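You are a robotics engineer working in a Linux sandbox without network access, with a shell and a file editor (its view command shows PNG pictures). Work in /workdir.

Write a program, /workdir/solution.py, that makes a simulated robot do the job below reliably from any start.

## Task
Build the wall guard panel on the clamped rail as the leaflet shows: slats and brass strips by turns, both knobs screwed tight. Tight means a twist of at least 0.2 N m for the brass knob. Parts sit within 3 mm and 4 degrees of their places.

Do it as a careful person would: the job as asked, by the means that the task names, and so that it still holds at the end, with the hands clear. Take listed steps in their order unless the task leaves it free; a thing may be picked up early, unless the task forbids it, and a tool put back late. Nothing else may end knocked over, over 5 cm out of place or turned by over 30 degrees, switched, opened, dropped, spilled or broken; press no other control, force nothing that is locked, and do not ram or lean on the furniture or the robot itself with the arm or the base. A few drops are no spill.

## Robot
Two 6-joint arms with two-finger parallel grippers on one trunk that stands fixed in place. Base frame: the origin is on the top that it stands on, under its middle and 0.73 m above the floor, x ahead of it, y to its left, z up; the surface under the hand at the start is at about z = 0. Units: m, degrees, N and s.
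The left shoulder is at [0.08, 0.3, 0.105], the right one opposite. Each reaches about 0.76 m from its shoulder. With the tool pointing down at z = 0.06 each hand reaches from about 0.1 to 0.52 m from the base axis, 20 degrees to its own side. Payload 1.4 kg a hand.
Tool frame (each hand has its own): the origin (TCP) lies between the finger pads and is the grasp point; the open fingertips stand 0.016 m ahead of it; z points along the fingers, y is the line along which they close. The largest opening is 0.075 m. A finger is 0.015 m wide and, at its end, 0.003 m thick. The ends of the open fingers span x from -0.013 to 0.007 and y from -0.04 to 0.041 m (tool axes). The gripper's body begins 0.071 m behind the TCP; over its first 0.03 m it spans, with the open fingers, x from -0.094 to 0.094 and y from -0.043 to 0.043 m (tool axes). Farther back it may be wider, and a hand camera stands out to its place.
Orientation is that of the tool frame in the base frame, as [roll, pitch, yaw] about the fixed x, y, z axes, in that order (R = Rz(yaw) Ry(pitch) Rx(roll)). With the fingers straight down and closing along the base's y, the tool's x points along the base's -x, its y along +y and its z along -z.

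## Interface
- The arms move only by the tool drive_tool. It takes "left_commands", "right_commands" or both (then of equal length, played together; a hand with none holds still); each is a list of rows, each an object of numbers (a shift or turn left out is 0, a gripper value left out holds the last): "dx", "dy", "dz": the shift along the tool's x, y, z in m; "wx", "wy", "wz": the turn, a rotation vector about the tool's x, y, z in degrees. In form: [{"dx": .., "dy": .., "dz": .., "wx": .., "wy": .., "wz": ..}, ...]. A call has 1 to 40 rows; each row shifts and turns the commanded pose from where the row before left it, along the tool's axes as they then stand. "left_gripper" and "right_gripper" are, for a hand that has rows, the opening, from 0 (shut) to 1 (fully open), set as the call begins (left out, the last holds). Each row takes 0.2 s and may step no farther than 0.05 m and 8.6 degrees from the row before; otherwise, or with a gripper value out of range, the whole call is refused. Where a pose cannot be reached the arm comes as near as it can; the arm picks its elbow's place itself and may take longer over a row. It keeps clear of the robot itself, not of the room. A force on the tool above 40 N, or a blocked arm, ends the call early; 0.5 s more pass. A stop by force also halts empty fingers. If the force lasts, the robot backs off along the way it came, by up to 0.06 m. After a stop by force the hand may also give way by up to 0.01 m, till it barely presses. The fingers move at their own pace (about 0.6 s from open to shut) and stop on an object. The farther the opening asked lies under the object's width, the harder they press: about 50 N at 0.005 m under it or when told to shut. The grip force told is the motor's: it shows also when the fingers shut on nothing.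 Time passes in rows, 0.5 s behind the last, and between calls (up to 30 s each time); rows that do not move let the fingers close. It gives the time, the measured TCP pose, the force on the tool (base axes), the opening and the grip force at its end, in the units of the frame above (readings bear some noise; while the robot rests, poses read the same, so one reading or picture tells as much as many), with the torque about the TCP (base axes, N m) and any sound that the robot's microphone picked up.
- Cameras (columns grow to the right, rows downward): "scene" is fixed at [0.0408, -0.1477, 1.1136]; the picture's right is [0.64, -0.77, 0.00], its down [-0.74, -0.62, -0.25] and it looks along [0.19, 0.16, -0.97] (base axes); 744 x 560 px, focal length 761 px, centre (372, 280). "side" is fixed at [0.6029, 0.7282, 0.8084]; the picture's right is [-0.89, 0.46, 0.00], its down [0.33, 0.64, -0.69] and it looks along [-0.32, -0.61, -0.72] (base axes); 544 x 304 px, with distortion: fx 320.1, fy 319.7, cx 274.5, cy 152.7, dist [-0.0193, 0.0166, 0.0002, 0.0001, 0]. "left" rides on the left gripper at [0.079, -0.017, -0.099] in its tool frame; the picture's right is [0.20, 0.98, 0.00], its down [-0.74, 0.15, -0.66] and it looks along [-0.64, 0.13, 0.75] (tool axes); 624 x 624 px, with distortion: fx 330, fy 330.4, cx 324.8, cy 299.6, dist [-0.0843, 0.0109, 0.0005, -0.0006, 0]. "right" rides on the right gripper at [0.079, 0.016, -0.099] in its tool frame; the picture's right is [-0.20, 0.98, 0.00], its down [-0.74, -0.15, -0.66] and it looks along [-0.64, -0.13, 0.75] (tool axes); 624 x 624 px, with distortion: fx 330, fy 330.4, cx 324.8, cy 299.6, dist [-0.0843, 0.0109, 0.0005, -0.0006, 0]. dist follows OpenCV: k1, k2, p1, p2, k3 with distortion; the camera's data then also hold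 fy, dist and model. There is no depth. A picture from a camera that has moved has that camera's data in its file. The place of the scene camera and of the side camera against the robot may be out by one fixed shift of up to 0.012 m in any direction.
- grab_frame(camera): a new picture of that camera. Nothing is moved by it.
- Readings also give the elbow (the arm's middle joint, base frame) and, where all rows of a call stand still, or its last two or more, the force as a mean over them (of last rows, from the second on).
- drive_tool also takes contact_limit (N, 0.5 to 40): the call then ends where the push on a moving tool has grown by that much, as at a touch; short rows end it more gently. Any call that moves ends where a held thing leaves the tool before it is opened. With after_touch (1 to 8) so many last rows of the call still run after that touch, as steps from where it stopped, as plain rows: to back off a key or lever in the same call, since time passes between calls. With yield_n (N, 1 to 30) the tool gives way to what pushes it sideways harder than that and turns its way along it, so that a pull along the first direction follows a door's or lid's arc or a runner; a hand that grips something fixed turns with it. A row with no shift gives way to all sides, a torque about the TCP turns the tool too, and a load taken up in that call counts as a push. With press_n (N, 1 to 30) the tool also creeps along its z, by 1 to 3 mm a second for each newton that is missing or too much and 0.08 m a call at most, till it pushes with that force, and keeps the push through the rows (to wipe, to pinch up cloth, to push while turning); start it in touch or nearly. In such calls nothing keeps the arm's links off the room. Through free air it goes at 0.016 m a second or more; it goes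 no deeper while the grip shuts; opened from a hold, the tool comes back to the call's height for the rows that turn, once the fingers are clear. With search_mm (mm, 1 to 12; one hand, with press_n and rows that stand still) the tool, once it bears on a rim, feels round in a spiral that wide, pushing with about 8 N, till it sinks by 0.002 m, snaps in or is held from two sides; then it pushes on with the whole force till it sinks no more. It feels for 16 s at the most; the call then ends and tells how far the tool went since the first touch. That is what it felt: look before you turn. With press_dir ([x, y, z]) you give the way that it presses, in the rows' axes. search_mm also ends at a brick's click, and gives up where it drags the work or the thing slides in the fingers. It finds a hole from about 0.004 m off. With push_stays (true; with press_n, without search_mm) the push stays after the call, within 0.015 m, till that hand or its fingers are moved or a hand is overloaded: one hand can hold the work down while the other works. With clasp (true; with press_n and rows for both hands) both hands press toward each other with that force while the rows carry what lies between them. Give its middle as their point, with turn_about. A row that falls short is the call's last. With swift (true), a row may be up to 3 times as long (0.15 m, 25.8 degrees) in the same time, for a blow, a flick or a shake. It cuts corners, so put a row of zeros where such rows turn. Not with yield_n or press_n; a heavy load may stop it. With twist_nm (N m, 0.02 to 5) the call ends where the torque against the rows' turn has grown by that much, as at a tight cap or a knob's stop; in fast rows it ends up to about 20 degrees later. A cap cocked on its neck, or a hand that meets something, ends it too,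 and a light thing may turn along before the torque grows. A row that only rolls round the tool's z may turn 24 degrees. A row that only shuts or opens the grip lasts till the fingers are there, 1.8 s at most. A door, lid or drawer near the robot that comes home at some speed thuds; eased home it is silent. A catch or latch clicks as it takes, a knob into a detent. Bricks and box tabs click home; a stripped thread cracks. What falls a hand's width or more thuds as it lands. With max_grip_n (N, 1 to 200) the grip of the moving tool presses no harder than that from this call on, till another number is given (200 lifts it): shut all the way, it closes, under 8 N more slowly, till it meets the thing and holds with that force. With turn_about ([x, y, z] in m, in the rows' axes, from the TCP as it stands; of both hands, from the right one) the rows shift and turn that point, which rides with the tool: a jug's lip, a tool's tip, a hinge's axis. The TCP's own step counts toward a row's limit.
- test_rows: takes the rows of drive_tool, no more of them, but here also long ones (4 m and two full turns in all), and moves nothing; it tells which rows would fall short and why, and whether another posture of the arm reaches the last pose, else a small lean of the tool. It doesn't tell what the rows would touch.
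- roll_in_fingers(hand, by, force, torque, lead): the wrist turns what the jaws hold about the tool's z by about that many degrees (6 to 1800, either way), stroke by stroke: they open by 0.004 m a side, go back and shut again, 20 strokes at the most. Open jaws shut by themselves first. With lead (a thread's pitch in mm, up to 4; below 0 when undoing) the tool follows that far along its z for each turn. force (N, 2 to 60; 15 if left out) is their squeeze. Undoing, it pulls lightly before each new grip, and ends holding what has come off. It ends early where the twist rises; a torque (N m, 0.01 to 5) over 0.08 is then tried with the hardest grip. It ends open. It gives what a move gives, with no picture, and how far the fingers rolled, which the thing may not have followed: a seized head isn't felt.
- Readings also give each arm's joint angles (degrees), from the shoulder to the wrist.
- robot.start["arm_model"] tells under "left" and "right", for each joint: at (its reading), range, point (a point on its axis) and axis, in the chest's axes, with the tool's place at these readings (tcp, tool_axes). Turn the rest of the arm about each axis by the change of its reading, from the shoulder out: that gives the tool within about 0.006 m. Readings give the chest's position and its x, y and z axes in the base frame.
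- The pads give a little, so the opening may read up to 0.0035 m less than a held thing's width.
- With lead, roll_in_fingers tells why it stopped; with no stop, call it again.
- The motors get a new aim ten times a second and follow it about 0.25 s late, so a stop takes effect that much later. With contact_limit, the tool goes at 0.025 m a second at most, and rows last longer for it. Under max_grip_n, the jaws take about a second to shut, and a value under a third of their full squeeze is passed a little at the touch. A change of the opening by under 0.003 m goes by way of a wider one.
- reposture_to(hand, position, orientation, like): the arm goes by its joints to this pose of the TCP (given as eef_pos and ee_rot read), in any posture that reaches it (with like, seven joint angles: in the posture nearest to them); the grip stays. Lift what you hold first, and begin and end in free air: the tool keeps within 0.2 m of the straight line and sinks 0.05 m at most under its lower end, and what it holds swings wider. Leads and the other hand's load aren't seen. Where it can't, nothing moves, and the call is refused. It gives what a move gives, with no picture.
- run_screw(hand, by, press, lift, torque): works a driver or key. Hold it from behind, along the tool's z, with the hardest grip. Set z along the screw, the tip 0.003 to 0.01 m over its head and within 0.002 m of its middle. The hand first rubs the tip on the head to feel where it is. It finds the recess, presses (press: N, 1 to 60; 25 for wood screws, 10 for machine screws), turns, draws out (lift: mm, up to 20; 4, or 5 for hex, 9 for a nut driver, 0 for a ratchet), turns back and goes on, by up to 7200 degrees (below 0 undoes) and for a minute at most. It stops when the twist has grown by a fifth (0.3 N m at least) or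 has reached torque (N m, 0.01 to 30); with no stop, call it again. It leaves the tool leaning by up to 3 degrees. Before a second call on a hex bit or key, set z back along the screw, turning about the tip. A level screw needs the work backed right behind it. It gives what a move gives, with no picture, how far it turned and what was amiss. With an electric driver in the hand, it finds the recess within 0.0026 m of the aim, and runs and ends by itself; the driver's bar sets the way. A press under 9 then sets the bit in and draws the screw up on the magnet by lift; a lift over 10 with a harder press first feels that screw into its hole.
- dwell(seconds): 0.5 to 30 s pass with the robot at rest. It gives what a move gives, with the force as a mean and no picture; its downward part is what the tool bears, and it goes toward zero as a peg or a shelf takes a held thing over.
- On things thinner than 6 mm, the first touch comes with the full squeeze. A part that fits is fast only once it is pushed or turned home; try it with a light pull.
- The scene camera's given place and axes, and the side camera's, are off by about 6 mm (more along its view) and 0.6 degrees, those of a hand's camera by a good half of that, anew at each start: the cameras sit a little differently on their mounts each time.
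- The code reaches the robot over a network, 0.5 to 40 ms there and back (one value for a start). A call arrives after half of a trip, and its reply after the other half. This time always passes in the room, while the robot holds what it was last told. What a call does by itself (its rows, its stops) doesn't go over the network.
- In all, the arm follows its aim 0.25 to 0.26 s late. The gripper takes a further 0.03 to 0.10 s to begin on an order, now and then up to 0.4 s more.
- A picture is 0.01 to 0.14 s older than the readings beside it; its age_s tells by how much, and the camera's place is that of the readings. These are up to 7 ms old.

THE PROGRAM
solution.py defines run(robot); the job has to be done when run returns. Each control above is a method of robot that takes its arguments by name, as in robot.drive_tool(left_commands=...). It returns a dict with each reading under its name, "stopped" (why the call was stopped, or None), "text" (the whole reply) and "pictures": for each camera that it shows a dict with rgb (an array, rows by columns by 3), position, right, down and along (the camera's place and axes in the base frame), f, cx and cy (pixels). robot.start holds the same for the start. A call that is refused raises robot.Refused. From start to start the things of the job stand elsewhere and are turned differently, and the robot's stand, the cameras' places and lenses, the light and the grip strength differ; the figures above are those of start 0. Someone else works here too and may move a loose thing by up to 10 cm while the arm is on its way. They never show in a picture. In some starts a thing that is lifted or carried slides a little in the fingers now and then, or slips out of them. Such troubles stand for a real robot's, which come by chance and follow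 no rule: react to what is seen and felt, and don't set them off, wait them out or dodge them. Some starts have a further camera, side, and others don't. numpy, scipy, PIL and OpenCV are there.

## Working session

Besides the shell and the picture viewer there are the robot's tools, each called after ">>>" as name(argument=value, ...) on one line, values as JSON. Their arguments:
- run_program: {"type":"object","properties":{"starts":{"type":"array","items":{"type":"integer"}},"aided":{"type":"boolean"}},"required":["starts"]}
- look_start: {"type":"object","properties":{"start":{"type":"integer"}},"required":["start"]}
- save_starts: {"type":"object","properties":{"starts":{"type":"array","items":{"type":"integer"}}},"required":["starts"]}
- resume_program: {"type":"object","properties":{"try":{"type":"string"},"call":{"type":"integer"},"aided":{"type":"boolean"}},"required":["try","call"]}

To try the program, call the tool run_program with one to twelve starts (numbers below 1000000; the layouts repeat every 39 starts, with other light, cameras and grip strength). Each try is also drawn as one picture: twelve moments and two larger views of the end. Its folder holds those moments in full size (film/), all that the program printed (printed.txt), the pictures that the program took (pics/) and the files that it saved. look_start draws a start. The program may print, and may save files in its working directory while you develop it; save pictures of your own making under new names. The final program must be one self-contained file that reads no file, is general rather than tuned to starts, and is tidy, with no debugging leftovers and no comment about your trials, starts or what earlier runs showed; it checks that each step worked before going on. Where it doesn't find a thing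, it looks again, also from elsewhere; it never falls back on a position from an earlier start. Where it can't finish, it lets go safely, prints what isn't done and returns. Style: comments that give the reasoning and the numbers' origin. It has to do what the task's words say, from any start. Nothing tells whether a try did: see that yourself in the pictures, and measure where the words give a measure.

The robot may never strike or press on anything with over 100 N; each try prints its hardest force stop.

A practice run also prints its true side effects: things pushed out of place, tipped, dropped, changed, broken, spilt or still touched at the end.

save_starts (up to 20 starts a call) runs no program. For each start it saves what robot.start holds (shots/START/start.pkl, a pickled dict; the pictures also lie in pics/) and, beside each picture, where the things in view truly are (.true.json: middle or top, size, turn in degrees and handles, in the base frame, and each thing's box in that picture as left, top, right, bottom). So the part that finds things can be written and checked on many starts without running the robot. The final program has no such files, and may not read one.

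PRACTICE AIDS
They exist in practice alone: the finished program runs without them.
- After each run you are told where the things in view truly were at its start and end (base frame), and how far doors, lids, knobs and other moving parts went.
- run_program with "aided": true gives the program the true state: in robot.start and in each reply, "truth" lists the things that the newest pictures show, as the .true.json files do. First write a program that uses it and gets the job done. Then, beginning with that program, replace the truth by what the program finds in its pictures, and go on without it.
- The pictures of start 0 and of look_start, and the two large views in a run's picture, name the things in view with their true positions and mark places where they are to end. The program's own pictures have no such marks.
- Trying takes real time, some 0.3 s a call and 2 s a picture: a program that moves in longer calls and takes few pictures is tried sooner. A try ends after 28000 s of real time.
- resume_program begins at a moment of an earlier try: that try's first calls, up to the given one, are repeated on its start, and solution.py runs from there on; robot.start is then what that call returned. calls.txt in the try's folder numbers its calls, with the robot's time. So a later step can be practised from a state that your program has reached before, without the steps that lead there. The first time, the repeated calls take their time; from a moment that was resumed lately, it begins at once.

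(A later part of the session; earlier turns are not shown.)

```bash
cd /workdir; cat src/40_arm.py
```

```text
# ----------------------------------------------------------------------------------------- arms
# Joints, alike for both arms: swing about z; shoulder, elbow and wrist pitch; wrist yaw; roll.
# Lengths and ranges are those of robot.start["arm_model"].

LOWEST = np.array([-148, -88, 2, -88, -88, -118]) * DEG
HIGHEST = np.array([148, 118, 175, 88, 88, 118]) * DEG
SHOULDER, UPPER_ARM, FOREARM, ELBOW_CRANK, WRIST = 0.02, 0.264, 0.245, 0.06, 0.074
TOOL = shift(0.044, 0, 0.1663)      # the grasp point from the wrist's centre: it is off the roll axis
FULL_OPENING = 0.075


def links(q):
    """Poses of upper arm, forearm, wrist and tool, from the arm's mount."""
    upper = spin('z', q[..., 0]) @ shift(SHOULDER) @ spin('y', q[..., 1])
    fore = upper @ shift(z=UPPER_ARM) @ spin('y', q[..., 2])
    wrist = fore @ shift(-ELBOW_CRANK, 0, FOREARM) @ spin('y', q[..., 3])
    tool = wrist @ shift(z=WRIST) @ spin('x', q[..., 4]) @ spin('z', q[..., 5]) @ TOOL
    return np.stack([upper, fore, wrist, tool], -3)


def joints(T):
    """Joint angles for tool poses seen from the mount (elbow up); the arm is stretched where it is too short."""
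    centre = (T @ inv(TOOL))[..., :3, 3]
    swing = np.arctan2(centre[..., 1], centre[..., 0])
    axes = spin('z', -swing) @ T
    pitch = np.arctan2(axes[..., 0, 2], axes[..., 2, 2])
    out = np.hypot(centre[..., 0], centre[..., 1]) - SHOULDER - WRIST * np.sin(pitch)
    up = centre[..., 2] - WRIST * np.cos(pitch)
    fore = np.hypot(FOREARM, ELBOW_CRANK)
    cosine = (out ** 2 + up ** 2 - UPPER_ARM ** 2 - fore ** 2) / (2 * UPPER_ARM * fore)
    bend = np.arccos(np.clip(cosine, -1, 1))
    shoulder = np.arctan2(out, up) - np.arctan2(fore * np.sin(bend), UPPER_ARM + fore * np.cos(bend))
    elbow = bend + np.arctan2(ELBOW_CRANK, FOREARM)
    return np.stack([swing, shoulder, elbow, (pitch - shoulder - elbow + np.pi) % (2 * np.pi) - np.pi,
                     -np.arcsin(np.clip(axes[..., 1, 2], -1, 1)), np.arctan2(axes[..., 1, 0], axes[..., 1, 1])], -1)


def jacobian(q):
    """For each joint (rows): its axis, and how fast a turn about it moves the tool. Also the tool's position."""
    upper, fore, wrist, tool = np.moveaxis(links(q)[..., :3, :], -3, 0)
    centre, tip = tool @ inv(TOOL)[:, 3], tool[..., 3]
    axes = np.stack([0 * tip + [0, 0, 1], upper[..., 1], upper[..., 1], upper[..., 1], wrist[..., 0], tool[..., 2]], -2)
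    points = np.stack([0 * tip, upper[..., 3], fore[..., 3], wrist[..., 3], centre, centre], -2)
    return np.concatenate([axes, np.cross(axes, tip[..., None, :] - points)], -1), tip


def sag(q):
    """What the joints give beyond their readings under the arm's weight: the shoulder and the wrist's yaw
    fall through their play, and the wrist bends. Torques (N m) are estimates from the links' sizes; play
    and give were measured with the hand cameras."""
    fore = q[..., 1] + q[..., 2]
    hand = fore + q[..., 3]
    yaw = 0.48 * np.sin(q[..., 4]) * np.cos(hand)
    wrist = (1.07 + 0.48 * np.cos(q[..., 4])) * np.sin(hand) - 0.23 * np.cos(hand)
    elbow = wrist + 4.93 * np.sin(fore) - 1.44 * np.cos(fore)
    shoulder = elbow + 8.5 * np.sin(q[..., 1])
    return DEG * np.stack([0 * yaw, 0.3 * np.tanh(shoulder / 0.2) + 0.02 * shoulder, 0.02 * elbow, 0.2 * wrist,
                           0.1 * np.tanh(yaw / 0.05) + 0.2 * yaw, 0 * yaw], -1)


def joint_room(q):
    """How far the joints are from their ends, and from the two places where a small step of the tool takes a
    large one of theirs: the stretched elbow (14 degrees), and the wrist over the swing axis."""
    pitches = np.cumsum(q[..., 1:4], -1)
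    out = SHOULDER + np.sin(pitches) @ [UPPER_ARM, FOREARM, WRIST] - ELBOW_CRANK * np.cos(pitches[..., 1])
    return np.min([np.minimum(q - LOWEST, HIGHEST - q).min(-1), (q[..., 2] - 24 * DEG) / 2, (out - 0.045) / 0.25], 0)


def row_of_balls(start, end, radius, count):
    return np.c_[np.linspace(start, end, count), np.full(count, radius)] * MM


def carry(T, balls):
    centres = apply(T, balls[..., :3])
    return np.concatenate([centres, np.broadcast_to(balls[..., 3:], centres.shape[:-1] + (1,))], -1)


def finger_balls():
    """One finger with its pad at y = 0: a wedge that widens and thickens towards the gripper's body."""
    rows = []
    for z, back, radius in ((13.5, -8, 2), (10, -10, 2), (5, -12, 2.5), (-1, -15, 3), (-8, -18, 4), (-17, -23, 5.5),
                            (-28, -28, 7), (-42, -36, 9), (-60, -76, 13)):
        front = 9 - radius
        rows.append(row_of_balls((back, radius, z), (front, radius, z), radius, int((front - back) / 1.7 / radius) + 2))
    return np.concatenate(rows)


# The arm as balls (x, y, z, radius) in the frames of its links, drawn over pictures of it with some room.
ARM_BALLS = [row_of_balls((0, 0, 60), (0, 0, 264), 48, 6),
             np.r_[row_of_balls((0, 0, 0), (-55, 0, 45), 50, 3), row_of_balls((-60, 0, 90), (-60, 0, 245), 42, 5)],
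             np.r_[row_of_balls((-55, 0, 20), (-55, 0, 74), 42, 3), row_of_balls((0, 0, 30), (0, 0, 74), 40, 2)]]
HAND_BALLS = np.concatenate([row_of_balls((x, -33, -81), (x, 33, -81), 12, 5) for x in (-8, -80)]
                            + [row_of_balls((-26, y, -83), (-62, y, -83), 14, 3) for y in (-31, 31)]
                            + [row_of_balls((-44, 0, -100), (-44, 0, -166), 36, 4)])
FINGER_BALLS = finger_balls()
WRIST_ON, ARM_COUNT, FINGER_COUNT = sum(map(len, ARM_BALLS[:2])), sum(map(len, ARM_BALLS)), 2 * len(FINGER_BALLS)
SEEN_BY_ITSELF = slice(ARM_COUNT, -10)      # the balls of an arm that can show in its own camera
MAST_BALLS = np.r_[row_of_balls((0, 0, 0), (0, 0, 0), 55, 1), row_of_balls((0, 0, 50), (0, 0, 500), 31, 19)]
# The robot's fixed parts, with the berth that the robot itself keeps from them (as test_rows tells).
MAST = Body(column('mast', (53, 64), (35, 114), (19, 1100)), np.eye(4))
STANDS = [Body(kind, shift(0.06, y)) for y in (0.3, -0.3) for kind in
          (column('shoulder', (68, 130), (50, 170)), furniture('foot', ((-40, 40), (-104, 104), (0, 12)), ((-48, 48), (-92, 92), (0, 50))))]
# What the shoulders' housings sweep as they swing: a part may lie under one, but cannot be lifted there.
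HUBS = [Body(column('hub', (95, 110)), shift(0.06, y, 0.05)) for y in (0.3, -0.3)]


class HandCamera(Camera):
    """A camera on a gripper. Its errors are the whole arm's: the joints' zeros (6) are not the true ones, the arm
    acts as if its mount were turned and shifted (6), and the camera has its own seat on the gripper (6)."""

    def __init__(self, name, picture, mount, angles):
        super().__init__(name, picture)
        self.mount, self.seat, self.sample = mount, inv(mount @ links(angles)[3]) @ self.given, picture
        self.errors = np.zeros(18)
        # Wrist zeros make up most of the data sheet's 2 to 6 degrees. In the start pose the grasp point is
        # read right to a few millimetres all the same, which ties the mount's shift to them.
        doubt = linalg.block_diag(spread(0.6 * DEG, 3.5 * DEG), spread(0.8 * DEG, 30 * MM), spread(0.4 * DEG, 4 * MM))
        tips = links(np.array([self.posture(angles, step) for step in 1e-5 * np.eye(19, 18)]))[:, 3, :3, 3]
        slopes = (tips[:18] - tips[18]).T / 1e-5
        self.doubt = doubt - doubt @ slopes.T @ np.linalg.solve(slopes @ doubt @ slopes.T + np.eye(3) * (3 * MM) ** 2, slopes @ doubt)

    @staticmethod
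    def posture(angles, errors):
        """The true joint angles when they are read so. Pictures from all over the bench fit best if the joints
        take up the mount's error in a single linear step, with a damping of 0.01."""
        slopes, tip = jacobian(angles)
        push = slopes[..., :3] @ errors[6:9, None] + slopes[..., 3:] @ (np.cross(errors[6:9], tip) + errors[9:12])[..., None]
        return angles + errors[:6] + np.linalg.solve(slopes @ np.swapaxes(slopes, -1, -2) + 0.01 ** 2 * np.eye(6), push)[..., 0]

    def scatter(self, slopes):
        """Play in the joints, most of it in those that no weight holds to one side."""
        play = slopes[:, :6] * np.array([0.13, 0.05, 0.05, 0.05, 0.08, 0.1]) * DEG
        return play @ play.T + spread(0.07 * DEG, 0.4 * MM)

    def true_seat(self, errors):
        return nudge(self.seat, errors[12:])

    def blank_view(self, hand):
        """A view that only serves to tell what would be shown past these balls (in the tool's frame)."""
        view = View(self, self.sample)
        view.T = self.true_seat(self.errors)
        view.hide(hand)
        return view

    def angles(self, given):
        """What the joints read when the camera's place is given so."""
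        return joints(inv(self.mount) @ given @ inv(self.seat))

    def locate(self, given, errors):
        q = self.posture(self.angles(given), errors)
        return self.mount @ links(q + sag(q))[3] @ self.true_seat(errors)


class Arm:
    """One arm. Joint angles and poses are the true ones, as far as the calibration goes; only the angles that
    it reads and those that it aims at are in the robot's own terms."""

    FRICTION = np.array([0.11, 0.18, 0.17, 0.17, 0.2, 0.17]) * DEG      # how far a moving joint trails its aim
    # A joint's true angle draws away from its reading by 0.1 rad/s at most, as series of pictures show.
    DRIFT = 0.08

    def __init__(self, robot, name):
        self.robot, self.name, self.side = robot, name, 1 if name == 'left' else -1
        self.mount = shift(0.06, 0.3 * self.side, 0.105)
        self.read(robot.start)
        self.camera = HandCamera(name, robot.start['pictures'][name], self.mount, self.angles)
        self.aim = self.angles          # what the motors were last told
        self.load = None                # the part in the fingers
        self.hold = np.eye(4)           # its pose in the tool's frame
        self.droop = np.zeros(6)        # what the aim must lead the joints by against the weight
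        self.drag = np.zeros(6)         # which way each joint last moved, from -1 to 1

    def read(self, reply):
        axes = Rotation.from_euler('xyz', reply[self.name + '_ee_rot'], degrees=True).as_matrix()
        self.angles = joints(inv(self.mount) @ pose(axes, reply[self.name + '_eef_pos']))
        self.opening, self.joint_readings = reply[self.name + '_grip_width'], reply[self.name + '_joint angles']
        self.force, self.torque = (np.array(reply[self.name + '_wrist_' + what]) for what in ('force', 'torque'))
        self.reply = reply  # dev

    def posture(self, angles):
        return self.camera.posture(angles, self.camera.errors)

    @property
    def q(self):
        return self.posture(self.angles)

    def believed(self, q, rounds=4):
        """What the joints read in these postures, found step by step. Also the room that this leaves: where the steps
        stay large, or shrink by less than half, the arm is close to no longer following its aim."""
        angles, steps = q - self.camera.errors[:6], []
        for _ in range(rounds):
            step = q - self.posture(angles)
            angles, steps = angles + step, steps + [norm(step)]
        return angles, np.minimum(6 * (3 * DEG - steps[-1]), 50 * DEG * (0.55 - steps[-1] / (steps[-2] + 1e-6)))

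    def links(self, q):
        return self.mount @ links(q + sag(q))

    def tool(self, q=None):
        return self.links(self.q if q is None else q)[..., 3, :, :]

    def solve(self, T):
        q = joints(inv(self.mount) @ T)
        return q - sag(q)

    def leeway(self, q):
        """Room for the joints: the true ones have their stops, and the robot has limits for those that it believes in."""
        room = np.array(joint_room(q))
        near = room > 0
        if near.any():
            angles, left = self.believed(q[near])
            room[near] = np.min([room[near], joint_room(angles), left], 0)
        return room

    def mirror(self, degrees):
        """A posture that is given for the left arm."""
        return np.array(degrees) * DEG * [self.side, 1, 1, 1, self.side, self.side]

    def hand(self, T, opening):
        """Balls that cover the gripper at the tool's pose(s): both fingers, its body, and the camera on its stalk."""
        middle = (86, -18 * self.side, -110)        # of the camera's housing, a cube of 20 mm
        balls = np.r_[FINGER_BALLS, FINGER_BALLS * [1, -1, 1, 1], HAND_BALLS,
                      row_of_balls((-5, 0, -120), middle, 7, 9), row_of_balls(middle, middle, 17, 1)]
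        apart = np.repeat([0.5, -0.5, 0], [len(FINGER_BALLS), len(FINGER_BALLS), len(HAND_BALLS) + 10])
        balls = carry(T, balls)
        balls[..., :3] += (np.asarray(opening)[..., None] * T[..., :3, 1])[..., None, :] * apart[:, None]
        return balls

    def balls(self, q=None, opening=None):
        """Balls that cover the whole arm, from the shoulder out."""
        frames = self.links(self.q if q is None else q)
        return np.concatenate([carry(frames[..., k, :, :], balls) for k, balls in enumerate(ARM_BALLS)]
                              + [self.hand(frames[..., 3, :, :], self.opening if opening is None else opening)], -2)

    def berth(self, q=None, opening=None):
        """Balls that the other arm keeps off: around this one, and around where the robot believes it to be."""
        q = self.q if q is None else q
        balls = self.balls(np.stack([q, self.believed(q)[0]]), opening)
        balls[..., :ARM_COUNT, 3] += 14 * MM        # the robot's own margins, as test_rows tells
        balls[..., ARM_COUNT:, 3] += 6 * MM
        return np.concatenate([balls[..., :ARM_COUNT, :], balls[..., ARM_COUNT::2, :]], -2).reshape(-1, 4)

    def drive(self, aims):
        """Sends the motors through these aims, one row each. Returns why they stopped short, or None."""
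        for batch in batches(np.clip(aims, LOWEST + 0.2 * DEG, HIGHEST - 0.2 * DEG), 40):
            poses = links(np.r_[[self.aim], batch])[:, 3]
            changes = offset(inv(poses[:-1]) @ poses[1:], np.eye(4)) / [DEG, DEG, DEG, 1, 1, 1]
            rows = [dict(zip(('wx', 'wy', 'wz', 'dx', 'dy', 'dz'), change.tolist())) for change in changes]
            reply = self.robot.drive_tool(**{self.name + '_commands': rows})
            self.read(reply)
            self.aim = self.angles if reply['stopped'] else batch[-1]
            if reply['stopped']:
                return reply['stopped']
            if 'out of reach' in reply['text']:
                self.relax()
                return 'the robot keeps it off its own body'
        return None

    def relax(self):
        """Makes the present pose the aim. Rows count from the aim, so it has to be known, even where the robot
        has changed it to keep clear of itself."""
        self.aim, self.droop = self.angles, np.zeros(6)
        T = self.mount @ links(self.aim)[3]
        with suppress(self.robot.Refused):
            self.read(self.robot.reposture_to(hand=self.name, position=T[:3, 3].tolist(), like=self.joint_readings,
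                                              orientation=Rotation.from_matrix(T[:3, :3]).as_euler('xyz', degrees=True).tolist()))

    def follow(self, way, speed, free=True, creep=0.15 * MM):
        """Goes through these joint angles with the tool at that speed (m/s) at most. The aim leads each joint by
        its friction and its droop. After a free move, what is still amiss is put down to the droop."""
        way = np.r_[[self.q], way]
        fine = np.concatenate([way[:1]] + [np.linspace(a, b, int(np.abs(b - a).max() / (0.5 * DEG)) + 2)[1:]
                                           for a, b in zip(way, way[1:])])
        goals, aims = self.believed(fine, 8)[0], [self.aim]
        if np.abs(self.posture(goals) - fine).max() > 3 * DEG:
            raise NoWay(f'the {self.name} arm cannot be steered there')
        for step, goal in zip(np.diff(fine, axis=0), goals[1:]):
            self.drag = np.clip(self.drag + step / (0.3 * DEG), -1, 1)
            aims.append(goal + self.droop + self.FRICTION * self.drag)
        aims = np.array(aims)
        # A row lasts 0.2 s and may turn 8.6 degrees; turns count as the way of a point 0.2 m out.
        poses, stride = links(aims)[:, 3], min(0.2 * speed, 0.2 * 8 * DEG)
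        change = offset(poses[1:], poses[:-1])
        steps = np.max([norm(change[:, 3:]), 0.2 * norm(change[:, :3]), 0.2 * np.abs(np.diff(aims, axis=0)).max(1),
                        np.abs(np.diff(fine - goals, axis=0)).max(1) * stride / (0.2 * self.DRIFT)], 0)
        length = np.r_[0, np.cumsum(steps + 1e-9)]
        # The arm trembles the more the faster it goes, so the last rows shrink to a creep.
        left = np.r_[0, np.cumsum(np.minimum(stride, creep * 1.7 ** np.minimum(np.arange(2000), 20)))]
        left = left[:max(np.searchsorted(left, length[-1]), 3) + 1]
        ticks = length[-1] * (1 - left[-2::-1] / left[-1])
        stopped = self.drive(np.stack([np.interp(ticks, length, angles) for angles in aims.T], 1))
        # An arm that still trails at the end of a long move may be called blocked, though nothing pushes it.
        if stopped and not ('blocked' in stopped and norm(self.force) < 6 and np.abs(way[-1] - self.q).max() < 4 * DEG):
            raise (Slipped if 'left the tool' in stopped else Setback)(f'the {self.name} arm: {stopped}')
        if free and not stopped:
            self.droop = 0.5 * (self.droop + self.aim - self.FRICTION * self.drag - self.angles)
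            if np.abs(self.droop).max() > 2.6 * DEG:        # twice what weight explains
                note('RELAX', self.droop[:3] / DEG * MM, self.droop[3:] / DEG * MM)
                self.relax()

    def glide(self, poses, speed=0.06, free=True):
        """Takes the tool through these poses on straight lines."""
        poses = [self.tool()] + list(poses)
        way = self.solve(np.concatenate([between(a, b) for a, b in zip(poses, poses[1:])]))
        if self.leeway(way).min() < min(self.leeway(way[:1])[0], 0) - 2 * DEG:
            raise NoWay(f'the {self.name} arm cannot reach that far')
        self.follow(way, speed, free)

    def home_in(self, T, across, height, points=np.zeros((1, 3))):
        """Repeats a free move until these points of the tool's frame are so near to where the pose T puts them."""
        for _ in range(6):
            self.glide([T])
            miss = apply(self.tool(), points) - apply(T, points)
            if norm(miss / [across, across, height]).max() < 1:
                return
        if norm(miss).max() > 6 * MM:
            raise Setback(f'something holds the {self.name} arm back')

    def twist(self, point):
        """The torque on the resting hand about the vertical through this point, counterclockwise from above."""
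        self.read(self.robot.dwell(seconds=1))
        return self.torque[2] + np.cross(self.tool()[:3, 3] - point, self.force)[2]

    def grip(self, opening, force=200):
        """Sets the fingers; the arm's aim stays."""
        reply = self.robot.drive_tool(**{self.name + '_commands': [{'dx': 0.0}] * 2, self.name + '_gripper': opening / FULL_OPENING},
                                      max_grip_n=force)
        self.read(reply)
        if reply['stopped']:
            self.aim = self.angles
```

```bash
cd /workdir; cat src/55_plan.py src/65_choose.py
```

```text
# ------------------------------------------------------------------------------ grasps and routes

ROD, ROD_TOP, FOOT, STILE_TOP, RAIL_TOP = 0.128, 0.2035, 0.023, 0.175, 0.193
GROOVE = 0.115                          # from the rail's middle to the bottom of a groove
PAD = grid(np.linspace(-9, 7, 5), [0], np.linspace(-9, 15, 9)) * MM      # points on a pad, in the tool's frame
NARROWEST = 1.2 * MM                    # gaps for the fingers; the arms hit their aim to about 0.7 mm
HALF_TURNS = [np.eye(4)] + [spin(axis, np.pi) for axis in 'xyz']


class Grasps:
    """All ways to take a kind of part across two of its faces: the tool's poses in the part's frame, the
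    width between the pads, and a cost that grows as the hold gets weaker."""

    def __init__(self, kind, along, depths, weight):
        long = 2 if kind is KNOB else kind.half.argmax()
        axis, sides = np.eye(3)[long], np.delete(np.eye(3), long, 0)
        angle, lean, place, depth = grid(np.arange(0, 360, 15 if kind is KNOB else 90) * DEG,
                                         np.arange(0, 360, 5) * DEG, np.array(along) * MM, np.array(depths) * MM).T
        y = np.c_[np.cos(angle), np.sin(angle)] @ sides
        z = np.cos(lean)[:, None] * np.cross(axis, y) + np.sin(lean)[:, None] * axis
        # Depth is how far the fingertips, 16 mm ahead of the grasp point, pass the part's axis.
        self.poses = pose(np.stack([np.cross(y, z), y, z], -1), np.outer(place, axis)) @ shift(MM, 0, depth - 0.016)
        self.directions = np.arange(len(y)) // (len(along) * len(depths))
        self.widths = np.full(len(y), 2 * kind.half[0]) if kind is KNOB else 2 * np.abs(y) @ kind.half
        pads = apply(self.poses, PAD)
        if kind is KNOB:                # the pads touch it along a line, below its dome
            touching = 3 * ((norm(pads[..., :2]) < 3 * MM) & (np.abs(pads[..., 2] + 3 * MM) < 7 * MM)).mean(1)
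        else:
            touching = (np.abs(pads) < kind.half).all(-1).mean(1)
        self.costs = 3 * (1 - np.minimum(touching, 0.7)) + weight * np.abs(place) + np.where(touching < 0.18, np.inf, 0)


# The farther from its middle a part is held, the more its weight twists it in the fingers; brass is heavy.
GRASPS = {STILE: Grasps(STILE, range(-60, 61, 15), (8, 12, 16), 12),
          SLAT: Grasps(SLAT, range(-80, 81, 8), (1, 3, 5, 7), 12),
          STRIP: Grasps(STRIP, range(-72, 73, 6), (-1.5, 0, 1.5, 3.5, 6), 40),
          RAIL: Grasps(RAIL, range(-70, 71, 10), (3, 5, 7), 20),
          KNOB: Grasps(KNOB, (-6, -4, -2, 0), (3, 6), 0)}


class Route:
    """How a part is put down: its poses from the first, in free air, to the last, where it rests. Marks are the
    points of it that have to hit a hole, and gates the numbers of the poses at which one after the other is in.
    It may be let go at any of the last few (slack) poses."""

    def __init__(self, poses, marks=((0, 0, 0),), gates=(), slack=1, builds=True):
        self.poses, self.marks = np.array(poses), np.array(marks, float)
        self.gates, self.slack, self.builds = gates, slack, builds

    def miss(self, T, number):
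        """How far each mark of a part at T is from where that pose of the route puts it."""
        return apply(T, self.marks) - apply(self.poses[number], self.marks)

    def guides(self, T):
        """Whether a part at T is past the last gate, so that it can only go straight up or down."""
        return bool(self.builds and norm(self.miss(T, -1)[:, :2]).max() < 5 * MM and norm(offset(T, self.poses[-1])[:3]) < 15 * DEG
                    and self.miss(T, self.gates[-1])[:, 2].max() < 6 * MM)

    def seats(self, T):
        """Whether it is in its place. The guides hold it truer than it can be measured, which is to 2 mm or so;
        a part that is caught stays 10 mm up or more, and the knobs press down the whole stack in the end."""
        return self.guides(T) and self.miss(T, -1)[:, 2].max() < 4.5 * MM


def stile_routes(jig, side):
    """Straight down the rod, the groove facing inward; a stile is the same either way up."""
    over_rod = jig.T @ shift(0, side * ROD) @ spin('z', -side * np.pi / 2) @ shift(3 * MM, 0, STILE.half[2])
    heights = np.r_[ROD_TOP + 8 * MM, np.linspace(ROD_TOP - 12 * MM, FOOT, 5)]
    return [Route(over_rod @ shift(z=heights) @ flip, apply(flip, np.array([[-3 * MM, 0, -STILE.half[2]]])), [1])
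            for flip in HALF_TURNS[:2]]


# Where the hand cannot go all the way down, a bar slides the rest. It would take 78 mm of slant to leave a groove.
SLIDES = np.array([48, 40, 32, 24, 18, 13, 9, 6, 3, 0]) * MM


def bar_routes(jig, kind, height, side):
    """A bar is only 2 mm shorter than the grooves are apart. So one end goes in first, with the bar 4.5 mm short
    of that groove's bottom; it is then pushed up to the bottom, which gives the other end all of the play."""
    def end_at(short, z, slope):
        return (jig.T @ shift(0, side * (GROOVE - short), z) @ spin('z', side * np.pi / 2) @ spin('y', slope)
                @ shift(-kind.half[0], 0, kind.half[2]))

    inside = max(STILE_TOP - 8 * MM, height + 8 * MM)       # in the flare, with room for a finger below the bar
    entry = [end_at(4.5 * MM, STILE_TOP + 5 * MM, 3 * DEG), end_at(4.5 * MM, inside, 3 * DEG),
             end_at(-0.5 * MM, inside, 3 * DEG), end_at(0, inside, 0)]
    lifts = np.r_[np.linspace(inside - height, SLIDES[0], 3)[:-1], SLIDES].clip(0, inside - height)
    poses = np.array(entry + [end_at(MM, height + lift, 0) for lift in lifts])
    ends = np.array([[1, 0, -1], [-1, 0, -1]]) * kind.half
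    return [Route(poses @ flip, apply(flip, ends), [3], len(SLIDES)) for flip in HALF_TURNS]


def rail_routes(jig, side):
    """One hole after the other: the first rod then holds its end while the second hole is lined up."""
    def hole_at(z, slope):
        return (jig.T @ shift(0, side * ROD, z) @ spin('z', side * np.pi / 2) @ spin('y', slope)
                @ shift(-ROD, 0, RAIL.half[2]))

    poses = np.array([hole_at(ROD_TOP + 6 * MM, 3 * DEG), hole_at(ROD_TOP - 8 * MM, 3 * DEG),
                      hole_at(ROD_TOP - 9 * MM, 0), hole_at(STILE_TOP, 0)])
    holes = np.array([[ROD, 0, -RAIL.half[2]], [-ROD, 0, -RAIL.half[2]]])
    return [Route(poses @ flip, apply(flip, holes), [1, 2]) for flip in HALF_TURNS]


class KnobRoute(Route):
    """Onto the rod's tip, and through a first clockwise stroke in which the thread takes."""

    def __init__(self, on_tip):
        poses = on_tip @ shift(z=np.array([6, 0, 0, 0]) * MM) @ spin('z', np.array([0, 0, -45, -90]) * DEG)
        super().__init__(poses, [[0, 0, -KNOB.half[2]]], [1])

    def guides(self, T):
        """Whether the knob is on the rod, however far it is turned."""
        miss = self.miss(T, -1)[0]
        return norm(miss[:2]) < 3 * MM and -0.015 < miss[2] < 3 * MM and T[2, 2] > np.cos(10 * DEG)


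def knob_routes(jig, side):
    return [KnobRoute(jig.T @ shift(0, side * ROD, ROD_TOP + KNOB.half[2]) @ spin('z', turn)) for turn in np.arange(0, 360, 15) * DEG]


def pick_poses(T):
    """The tool on its way in, at the part, and lifted."""
    return np.stack([T @ shift(z=-0.045), T @ shift(z=-0.02), T, shift(z=0.02) @ T, shift(z=0.045) @ T], -3)


class Plan:
    """One arm takes one part with one grasp along one route, and lets go at the route's pose number last."""

    def __init__(self, cost, arm, part, index, spare, route, last):
        self.cost, self.arm, self.part, self.index, self.route, self.last = cost, arm, part, index, route, last
        self.grasp, self.width = GRASPS[part.kind].poses[index], GRASPS[part.kind].widths[index]
        self.opening = self.width + 2 * spare

    def postures(self):
        return self.arm.solve(np.r_[pick_poses(self.part.T @ self.grasp), self.route.poses[:self.last + 1] @ self.grasp])


def squeeze(gap):
    """Cost of a narrow gap."""
    return np.where(gap > NARROWEST, 2 * np.maximum(1 - gap / (5 * MM), 0) ** 2 + 0.5 * np.maximum(1 - gap / 0.015, 0), np.inf)


class Planner:
    """What it costs one arm to handle one kind of part. Grasps are given by their numbers. Costs that come
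    from the joints are quick to work out, those from the gaps around the arm are slow."""

    SPARES = np.array([8, 4]) * MM      # how far each open finger stands off the part

    def __init__(self, space, part):
        self.space, self.arm, self.kind, self.grasps = space, space.arm, part.kind, GRASPS[part.kind]
        # A grasp that went wrong, and those like it, are tried again only for want of others.
        self.costs = self.grasps.costs + sum(4 * np.exp(-(norm(offset(self.grasps.poses, grasp)[:, :3]) / (25 * DEG)) ** 2)
                                             for arm, grasp in part.mishaps if arm is self.arm)
        self.firm = np.nonzero(np.isfinite(self.costs))[0]
        self.corners = np.r_[HAND_BALLS[[0, 4, 5, 9]], self.arm.hand(np.eye(4), 0)[-1:]]
        self.on_table = self.firm[self.above_table(rests(part)[:, None] @ self.grasps.poses[self.firm]).any(0)]

    def strain(self, tools):
        """Cost of passing these poses near a joint's end, where little is left for corrections."""
        room = self.arm.leeway(self.arm.solve(tools)).min(-1)
        return np.where(room > 2.5 * DEG, 2 * np.maximum(1 - room / (12 * DEG), 0) ** 2, np.inf)

    def above_table(self, tools):
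        """Whether the hand comes from above or from the side, and keeps off the table."""
        outer = np.r_[self.corners + [0, 0, 0, 3 * MM], FINGER_BALLS[FINGER_BALLS[:, 2] > 0] * [1, 0, 1, 1]]
        heights = tools[..., 2, :3] @ outer[:, :3].T + tools[..., 2, 3:] - outer[:, 3]
        return (tools[..., 2, 2] < 0.1) & (heights > NARROWEST).all(-1)

    def pick_strain(self, T, some):
        """Strain of taking the part from T, or of setting it down there."""
        tools = T @ self.grasps.poses[some]
        possible = self.above_table(tools)
        possible[possible] = self.arm.leeway(self.arm.solve(tools[possible])) > 0
        costs = np.full(possible.shape, np.inf)
        costs[possible] = self.strain(pick_poses(tools[possible]))
        return costs

    def pick_squeeze(self, T, some):
        """Cost of the gaps there, for each of the spares."""
        q, widths = self.arm.solve(pick_poses(T @ self.grasps.poses[some])), self.grasps.widths[some, None]
        return np.stack([0.7 * k + squeeze(self.space.clearance(q, widths + 2 * spare).min(1))
                         for k, spare in enumerate(self.SPARES)], 1)

    def route_strain(self, routes, some):
        """Strain along each of the routes (rows), as far as the hand has to go."""
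        costs = np.full((len(routes), len(some)), np.inf)
        loose = [body for body in self.space.bodies if body.kind in KIT and not body.built]
        for row, route in zip(costs, routes):
            if gaps_around(carry(route.poses, ball_chain(self.kind)), loose).min() > 0:
                near = np.nonzero(self.arm.leeway(self.arm.solve(route.poses[0] @ self.grasps.poses[some])) > 0)[0]
                tools = route.poses[:len(route.poses) - route.slack + 1] @ self.grasps.poses[some[near], None]
                clear = gaps_around(carry(tools, self.corners), self.space.bodies).min((1, 2), initial=1) > 4 * MM
                row[near[clear]] = self.strain(tools[clear])
        return costs

    def route_squeeze(self, routes, some):
        """Cost of the gaps and of the part's slide, for each place to let go at; one route for each grasp."""
        poses = np.array([route.poses for route in routes])
        q = self.arm.solve(poses @ self.grasps.poses[some, None])
        gaps = np.where(self.arm.leeway(q) > 2.5 * DEG, self.space.clearance(q, self.grasps.widths[some, None] + 3 * MM), 0)
        slides = poses[..., 2, 3] - poses[:, -1:, 2, 3]
        return (squeeze(np.minimum.accumulate(gaps, 1)) + 100 * slides)[:, -routes[0].slack:]

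    def plan(self, part, routes, bound):
        """The cheapest plan to bring the part along one of the routes, if one is below the bound."""
        taking = self.costs[self.firm] + self.pick_strain(part.T, self.firm)
        usable, best = self.firm[taking < bound], None
        quick = taking[taking < bound] + self.route_strain(routes, usable)
        order = np.argsort(quick, None)[:3000]
        picking = np.full((len(usable), len(self.SPARES)), np.nan)
        # From the cheapest on, until the rest cannot win.
        for first in range(0, len(order), 50):
            numbers, some = np.unravel_index(order[first:first + 50], quick.shape)
            if quick[numbers[0], some[0]] >= bound:
                break
            new = np.unique(some[np.isnan(picking[some, 0])])
            picking[new] = self.pick_squeeze(part.T, usable[new])
            costs = quick[numbers, some] + picking[some].min(1)
            costs, some, numbers = (a[costs < bound] for a in (costs, some, numbers))
            if len(costs):
                totals = costs[:, None] + self.route_squeeze([routes[k] for k in numbers], usable[some])
                if totals.min() < bound:
                    bound, (i, j) = totals.min(), np.unravel_index(totals.argmin(), totals.shape)
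                    route = routes[numbers[i]]
                    best = Plan(bound, self.arm, part, usable[some[i]], self.SPARES[picking[some[i]].argmin()],
                                route, len(route.poses) - route.slack + j)
        return best

    def assort(self, some, costs):
        """(self, grasps, costs) for a few hundred of the usable grasps: the best from each direction in turn."""
        some, costs = some[np.isfinite(costs)], costs[np.isfinite(costs)]
        direction = self.grasps.directions[some]
        order = np.lexsort([costs + RANDOM.exponential(0.3, len(some)), direction])
        rank = np.arange(len(order)) - np.searchsorted(direction[order], direction[order])
        chosen = order[np.argsort(rank, kind='stable')[:400]]
        return self, some[chosen], costs[chosen]

    def takers(self, T):
        """Grasps that take the part from T and can set it down on the table."""
        some = self.on_table
        costs = self.costs[some] + self.pick_strain(T, some)
        for few in batches(np.nonzero(np.isfinite(costs))[0]):
            costs[few] += self.pick_squeeze(T, some[few]).min(1)
        return self.assort(some, costs)

    def placers(self, routes):
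        """Grasps that can take the part from the table, and bring it along one of the routes."""
        some = self.on_table
        costs = self.grasps.costs[some] + self.route_strain(routes, some)
        numbers, costs = costs.argmin(0), costs.min(0)
        for few in batches(np.nonzero(np.isfinite(costs))[0]):
            costs[few] += self.route_squeeze([routes[k] for k in numbers[few]], some[few]).min(1)
        return self.assort(some, costs)

    def holders(self):
        """Grasps that can take the part from the table."""
        return self.assort(self.on_table, self.grasps.costs[self.on_table])


def rests(part):
    """The ways in which the part can rest on the table. A knob is laid on its side only to turn it over."""
    on_side = list(spin('y', 90 * DEG) @ spin('z', np.arange(4) * 90 * DEG))
    turns = {STILE: HALF_TURNS[:2] + on_side, RAIL: HALF_TURNS[:2], KNOB: on_side if part.T[2, 2] < -0.7 else HALF_TURNS[:1]}
    return np.array([shift(z=-apply(turn, part.kind.box_corners[0])[:, 2].min()) @ turn
                     for turn in turns.get(part.kind, spin('x', np.arange(4) * 90 * DEG))])


def free_places(space, part, jig):
    """Poses in which the part can rest on the bare table, well apart from everything."""
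    x, y, turn = RANDOM.uniform([0.1, jig.T[1, 3] - 0.42, 0], [jig.T[0, 3] + 0.1, jig.T[1, 3] + 0.42, 2 * np.pi], (40000, 3)).T
    poses = shift(x, y) @ spin('z', turn) @ RANDOM.choice(rests(part), len(x))
    others = [body for body in space.bodies if body.kind is not TABLE]
    balls = carry(poses, ball_chain(part.kind))
    gaps = np.minimum(gaps_around(balls, others + STANDS + [MAST]), gaps_around(balls + [0, 0, 0.045, 0], HUBS))
    return poses[gaps.min(1) > 0.012][:1500]


def staging_plan(part, jig, takers, placers, bound):
    """The cheapest plan to set the part down at a place from which it can be taken better. Takers and placers
    are, for either leg, (planner, grasps, costs) of each arm; the plan's cost is that of both legs."""
    places = free_places(placers[0][0].space, part, jig)
    legs = [[(planner, some, costs + np.concatenate([planner.pick_strain(few[:, None], some) for few in batches(places)]))
             for planner, some, costs in leg] for leg in (takers, placers)]
    quick, best = sum(np.min([costs.min(1, initial=np.inf) for _, _, costs in leg], 0) for leg in legs), None
    for k in np.argsort(quick)[:150]:
        if quick[k] >= bound:
            break
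        winners = []
        for leg in legs:
            options = [(np.inf, None, None)]
            for planner, some, costs in leg:
                top = np.argsort(costs[k])[:min(12, np.isfinite(costs[k]).sum())]
                options += zip(costs[k, top] + planner.pick_squeeze(places[k], some[top]).min(1), [planner] * 12, some[top])
            winners.append(min(options, key=lambda option: option[0]))
        (first, planner, index), (second, _, _) = winners
        if first + second < bound:
            bound, spare = first + second, planner.SPARES[planner.pick_squeeze(part.T, [index]).argmin()]
            best = Plan(bound, planner.arm, part, index, spare, Route(shift(z=[0.04, 0.005, 0]) @ places[k], builds=False), 2)
    return best


# ------------------------------------------------------------------------------ choosing a move

class Tactics(Bench):
    """Decides which part goes where next, by which arm."""

    def planners(self, part, bodies=None):
        return [Planner(Space(arm, bodies or self.obstacles(part)), part) for arm in self.arms]

    def pinned(self, part):
        """Whether another loose part lies on it."""
        middle = apply(part.T, ball_chain(part.kind)[:, :3])
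        above = np.concatenate([middle + [0, 0, part.kind.half.min() + lift] for lift in (0.005, 0.015, 0.03)])
        return any(other.distance(above).min() < 0 for other in self.loose() if other is not part)

    def put_aside(self, part, bound=25.0):
        """A plan to set the part down where it is in nobody's way, even with the panel finished."""
        later = self.planners(part, self.obstacles(part) + [Body(PANEL, self.jig.T)])
        return staging_plan(part, self.jig, [planner.takers(part.T) for planner in self.planners(part)],
                            [planner.holders() for planner in later], bound)

    def rescue(self):
        """A plan to move a part away that the growing panel would hem in, or None."""
        panel = Body(PANEL, self.jig.T)
        for part in self.loose():
            if part.kind is not STILE and not part.staged and panel.distance(apply(part.T, ball_chain(part.kind)[:, :3])).min() < 0.09:
                later = self.planners(part, [self.jig, panel] + self.furniture + [k for k in self.loose(KNOB) if k is not part])
                if min(planner.takers(part.T)[2].min(initial=np.inf) for planner in later) > 5.5 and not self.pinned(part):
                    if plan := self.put_aside(part):
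                        return plan
        return None

    def choose(self, kind, routes):
        """The best next move towards putting a part of this kind in, on one of routes(arm), or None."""
        parts, best = [part for part in self.loose(kind) if not self.pinned(part)], None
        # One that hangs in its guides comes first, and can only go on as it is turned.
        for part in self.loose(kind):
            for planner in self.planners(part):
                if ways := [route for route in routes(planner.arm) if route.guides(part.T)]:
                    parts, best = [part], planner.plan(part, ways, best.cost if best else 25.0) or best
        if best:
            return best
        # Anything else that lies on the work has to leave it first.
        for part in self.loose():
            if Body(PANEL, self.jig.T).distance(apply(part.T, ball_chain(part.kind)[:, :3])).min() < 5 * MM and not self.pinned(part):
                if part.kind is not kind:
                    return self.put_aside(part)
                parts = [part]
        for part in parts:
            for planner in self.planners(part):
                best = planner.plan(part, routes(planner.arm), best.cost if best else 14.0) or best
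        # Handling a part twice has its own risks, so it has to save something.
        if parts and (best is None or best.cost > 9 and not best.part.staged):
            bound = best.cost - 1 if best else 25.0
            placers = [Planner(Space(arm, [body for body in self.obstacles() if body not in parts]), parts[0]).placers(routes(arm))
                       for arm in self.arms]
            for part in parts:
                planners = self.planners(part)
                plan = staging_plan(part, self.jig, [planner.takers(part.T) for planner in planners],
                                    [(planner, *found[1:]) for planner, found in zip(planners, placers)], bound)
                best, bound = (plan, plan.cost) if plan else (best, bound)
        return best or self.clear_way(kind, routes)

    def clear_way(self, kind, routes):
        """A plan to put aside the loose part that is nearest to the wanted ones or to their place, or None."""
        needed = np.concatenate([apply(T, ball_chain(kind)[:, :3]) for T in
                                 [part.T for part in self.loose(kind)] + [routes(self.arms[0])[0].poses[-1]]])
        others = [part for part in self.loose() if part.kind is not kind and not part.staged and not self.pinned(part)]
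        for part in sorted(others, key=lambda part: part.distance(needed).min())[:4]:
            if plan := self.put_aside(part):
                return plan
        return None
```

```bash
cd /workdir; cat src/60_bench.py
```

```text
# ------------------------------------------------------------------------- looking and travelling

# Postures (degrees, for the left arm) that keep the whole arm above the tallest thing on the bench, even
# with 9 degrees of error in the wrist. The survey turns every joint widely, as the calibration needs.
LIFTED, PARKED = (0, 18, 58, 80, 0, 0), (0, -36, 92, 76, 0, 0)
SURVEY = [(-21, -41, 101, 81, 11, -19), (-15, -45, 109, 80, 23, -79), (10, -30, 83, 78, 1, -105),
          (8, -18, 71, 79, -8, -95), (-4, 29, 58, 78, 51, -89), (-48, 10, 65, 81, 11, -94),
          (-43, -10, 89, 70, -39, -90), (-6, -14, 110, 14, 56, 110), (-47, -5, 84, 81, -22, 93),
          (-41, -11, 104, 82, -56, 107), (-24, -33, 115, 74, -52, 63)]
ON_TABLE = spread([1e-5, 1e-5, 3 * DEG], [0.02, 0.02, 1e-5])      # doubt about the clamped rail's pose


def sightlines(eyes, points):
    """What a look from each eye tells about each point: the inverse covariance of its position. Across
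    the line of sight it is good to about 0.4 mm and a pixel, along it not at all."""
    lines = points - eyes[..., None, :]
    error = 0.4 * MM + norm(lines) / 330
    return (np.eye(3) - unit(lines)[..., None] * unit(lines)[..., None, :]) / error[..., None, None] ** 2


class Bench:
    """The robot and what it knows of the things before it."""

    def __init__(self, robot):
        self.robot = robot
        self.arms = [Arm(robot, name) for name in ('left', 'right')]
        self.fixed = [Camera(name, picture) for name, picture in robot.start['pictures'].items()
                      if name not in ('left', 'right')]
        self.jig, self.furniture, self.parts = None, [], []

    def other(self, arm):
        return self.arms[arm is self.arms[0]]

    def visible(self):
        return [self.jig] + self.parts

    def loose(self, kind=None):
        return [part for part in self.parts if kind in (None, part.kind) and not part.built]

    def missing(self):
        """How many parts of which kinds have no known place."""
        counts = {kind: count - sum(part.kind is kind for part in self.parts) for kind, count in KIT.items()}
        return {kind: count for kind, count in counts.items() if count > 0}

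    def obstacles(self, but=None):
        return [body for body in self.visible() + self.furniture if body is not but]

    def space(self, arm, but=None):
        other = self.other(arm)
        held = [] if other.load is None else [carry(other.tool() @ other.hold, ball_chain(other.load.kind))]
        return Space(arm, self.obstacles(but or arm.load), np.concatenate([other.berth()] + held))

    def picture(self, camera):
        picture = self.robot.grab_frame(camera=camera.name)['pictures'][camera.name]
        for arm in self.arms:
            if arm.camera is camera:
                arm.angles = camera.angles(camera_pose(picture))
        view = View(camera, picture)
        view.readings = [(arm.angles, arm.opening) for arm in self.arms]
        self.mask(view)
        return view

    def mask(self, view):
        arms = [arm.balls(arm.posture(angles), opening)[SEEN_BY_ITSELF if arm.camera is view.camera else slice(None)]
                for arm, (angles, opening) in zip(self.arms, view.readings)]
        view.hide(np.concatenate([MAST_BALLS] + arms))

    def survey(self):
        """Pictures of the whole bench from all cameras. The arms begin and end parked."""
        views = [self.picture(camera) for camera in self.fixed]
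        for arm in self.arms:
            for posture in map(arm.mirror, SURVEY + [PARKED]):
                if self.jig is None:
                    with suppress(Setback):     # a wrist whose zero is far off may meet its stop
                        arm.follow([posture], 0.25)
                    arm.read(self.robot.dwell(seconds=2))       # how long it drifts is not known yet
                elif arm.leeway(posture[None]) > 0 and self.space(arm).clearance(posture, arm.opening) > 0.01:
                    with suppress(NoWay):
                        self.travel(arm, posture)
                views.append(self.picture(arm.camera))
        return views

    def find_rail(self):
        """Surveys the bench until the clamped rail is found. Returns the views, aligned with it. The fixed
        cameras are the best known ones at first; only if they mislead do the hands' pictures get a say."""
        for count in (len(self.fixed), None, None):
            views = self.survey()
            jig = find_jig(views[:count])
            for camera in self.fixed + [arm.camera for arm in self.arms]:
                aim_roughly([view for view in views if view.camera is camera], jig)
            align(views, {jig: ON_TABLE}, [jig], (10, 6))
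            note('rail', float(agreement(views, jig, [jig])), jig.detail)
            if agreement(views, jig, [jig]) > 0.6:
                self.jig = jig
                return views
        raise Setback('the clamped rail is not found')

    def calibrate(self, views):
        """Learns from aligned views; that also tells better where the arms are in them."""
        learn(views)
        for view in views:
            self.mask(view)

    def begin(self):
        """Finds the rail, the errors of arms and cameras, and the parts."""
        for arm in self.arms:
            with suppress(Setback):
                arm.follow([arm.mirror(LIFTED), arm.mirror(PARKED)], 0.2)
            arm.relax()
        views = self.find_rail()
        jig = self.jig
        self.calibrate(views)
        align(views, {jig: ON_TABLE}, [jig], (5, 3))
        self.calibrate(views)
        self.furnish()
        self.search(views)
        # With the parts as further landmarks, the calibration gets its final form.
        for reaches in ((5, 3), (3,)):
            left_over = align(views, {part: part.doubt(2 * MM, 2 * MM) for part in self.parts}, self.visible(), reaches, [jig])
            learn(views, left_over if len(reaches) == 1 else None)

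    def furnish(self):
        """The leaflet leans back from a line 115 mm behind the rail."""
        T = self.jig.T
        self.furniture = [Body(TABLE, T), Body(ROOM, T), Body(LEAFLET, T @ shift(0.115) @ spin('y', 35 * DEG))]

    def placed(self, views):
        """The views, aligned with all that is known."""
        if views:
            align(views, {}, self.visible(), (5, 3), self.visible())
        return views

    def look_again(self, hints=()):
        """Surveys the bench anew, and searches for the parts that are no longer where they were."""
        self.park_both()
        views = self.placed(self.survey())
        gone = [part for part in self.loose() if not settle(views, part, self.visible(), [part.T])]
        note('again', *[(part.kind.name, part.detail) for part in gone], '|', *[part.detail for part in self.loose()])
        self.parts = [part for part in self.parts if part not in gone]
        self.search(views, list(hints) + gone)

    def search(self, views, hints=()):
        """Looks for the missing parts, first at the hinted places. While that leaves some, it takes more pictures."""
        for looks_left in (2, 1, 0):
            for hint in hints:
                part = Body(hint.kind, hint.T)
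                if part.kind in self.missing() and settle(views, part, self.visible() + [part], [part.T]):
                    self.parts.append(part)
            found, doubtful = find_parts(views, self.jig, self.visible(), self.missing()) if self.missing() else ([], [])
            self.parts += found
            note('found', len(self.parts), *[(p.kind.name, (p.T[:3, 3] * 1000).round().tolist(), p.all, p.detail) for p in found], len(doubtful))
            if not self.missing() or not looks_left:
                return
            spots = apply(self.jig.T, RANDOM.uniform([-0.3, -0.42, 0.01], [0.12, 0.42, 0.01], (12, 3)))
            for body in doubtful + [hint for hint in hints if hint.kind in self.missing()]:
                spots = np.r_[spots, apply(body.T, body.kind.corners)]
            views += self.placed(self.look_closer(spots))

    def look_closer(self, spots):
        """Some pictures of these spots from new directions. The hands stay above any part that is not known."""
        views = []
        for arm in self.arms:
            known = np.eye(3) / 0.01 ** 2
            for _ in range(3):
                try:
                    self.go_to_any(arm, self.vantages(arm, spots, known, floor=0.17))
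                except NoWay:
                    break
                views.append(view := self.picture(arm.camera))
                known = known + sightlines(view.T[:3, 3], spots) * view.shows(apply(inv(view.T), spots))[1][:, None, None]
            self.park(arm)
        return views

    def park(self, arm):
        """Draws the arm back and up; where something is in the way of that, to some place near it."""
        postures = arm.mirror(PARKED) + np.r_[np.zeros((1, 6)), RANDOM.normal(0, 12 * DEG, (200, 6))]
        self.go_to_any(arm, postures[(arm.leeway(postures) > 0) & (arm.tool(postures)[:, 2, 3] > 0.28)
                                     & (self.space(arm).clearance(postures, arm.opening) > 0.015)])

    def park_both(self):
        """The first arm may have to wait until the second is out of its way."""
        for arm in self.arms + self.arms[:1]:
            with suppress(NoWay):
                self.park(arm)

    def travel(self, arm, goal):
        """Takes the arm, with its load, around all things to this posture."""
        carried = np.zeros((0, 4)) if arm.load is None else carry(arm.hold, ball_chain(arm.load.kind))
        way = self.space(arm).way(goal, arm.opening, carried)
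        if way is None:
            raise NoWay(f'the {arm.name} arm finds no free way')
        for posture in way:
            arm.follow([posture], 0.22 if arm.load is None else 0.15, creep=MM if posture is way[-1] else 3 * MM)
        if arm.load is not None:
            arm.load.T = arm.tool() @ arm.hold

    def vantages(self, arm, points, known, busy=np.zeros((0, 4)), screens=np.zeros((0, 4)), floor=0.0):
        """Postures from which the arm's camera adds most to what is known (inverse covariances) of these points,
        the best first. The arm keeps off the busy balls and its fingertips above the floor; the screens are
        balls that hide things."""
        view = arm.camera.blank_view(arm.hand(np.eye(4), arm.opening)[:-10])
        seat = arm.camera.true_seat(arm.camera.errors)
        q = random_postures(12000)
        q = np.r_[[arm.q], np.clip(arm.q + RANDOM.normal(0, 12 * DEG, (500, 6)), q.min(0), q.max(0)), q]
        eyes = arm.tool(q) @ seat
        seen = apply(inv(eyes), points)
        shown = view.shows(seen)[1] & (norm(seen) > 0.09) & (norm(seen[..., :2]) < 0.8 * seen[..., 2])
        useful = shown.any(1) & (eyes[:, 2, 3] > floor + 0.08) & (arm.tool(q)[:, 2, 3] > floor + 0.03)
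        useful[useful] = arm.leeway(q[useful]) > 3 * DEG
        q, eyes, shown = q[useful], eyes[useful, :3, 3], shown[useful]

        def worth():
            gain = np.linalg.slogdet(known + sightlines(eyes, points) * shown[..., None, None])[1] - np.linalg.slogdet(known)[1]
            return np.sqrt(np.maximum(gain, 0)).mean(1) * (1 - 0.03 * norm(q - arm.q))

        best = np.argsort(-worth())[:400]
        space = self.space(arm)
        best = best[Space(arm, space.bodies, np.r_[space.balls, busy]).clearance(q[best], arm.opening) > 0.02][:120]
        q, eyes, shown = q[best], eyes[best], shown[best]
        lines = eyes[:, None] - points
        steps = np.geomspace(8 * MM, norm(lines), 30)[..., None]
        rays = np.concatenate([points + steps * unit(lines), np.full_like(steps, 2 * MM)], -1)
        others = [body for body in self.obstacles(self.other(arm).load) if body.distance(points).max() > 0]
        shown &= gaps_around(rays, others, screens).min(0) > 0
        return q[np.argsort(-worth())]

    def go_to_any(self, arm, postures):
        """Travels to the first of the postures that there is a way to."""
        for posture in postures[:4]:
            with suppress(NoWay):
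                if np.abs(posture - arm.q).max() > 0.5 * DEG:
                    self.travel(arm, posture)
                return
        raise NoWay(f'the {arm.name} arm finds no free way')

    def go_past_other(self, arm, postures):
        """The same; if need be, the other arm steps aside meanwhile."""
        try:
            self.go_to_any(arm, postures)
        except NoWay:
            other, post = self.other(arm), self.other(arm).q
            self.park(other)
            self.go_to_any(arm, postures)
            if self.space(other).clearance(post, other.opening) > 0.01:
                with suppress(NoWay):
                    self.travel(other, post)

    def measure(self, part, doubt, views):
        """Aligns the part with these pictures. Returns whether they show it; if not, its pose stays as it was.
        Unless they agree with it well, it searches more widely, but not in a single picture, which has no depth."""
        bodies, start = self.visible(), part.T

        def fit(T):
            part.T = T
            align(views, {part: doubt}, bodies, (12, 7, 4, 3), [body for body in bodies if body is not part])
            return agreement(views, part, bodies)

        edges = [Edges(view, [part], bodies) for view in views]
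        share, near = fit(start), [thing.T for thing in [part] + views]
        if share < 0.84 and len(views) > 1:
            change = climb(lambda draws, blur: sum(e.likeness(nudge(start, draws) @ inv(start), blur) for e in edges),
                           9 * doubt, np.geomspace(9, 2.5, 10), 400)
            # The wider the search, the better a chance match can get.
            wide = fit(nudge(start, change)) - 0.07
            note('wide', float(share), float(wide), part.detail, offset(part.T, start))
            if wide < share:
                for thing, T in zip([part] + views, near):
                    thing.T = T
            share = max(share, wide)
        if share < 0.66:
            part.T = start
        return share >= 0.66
```

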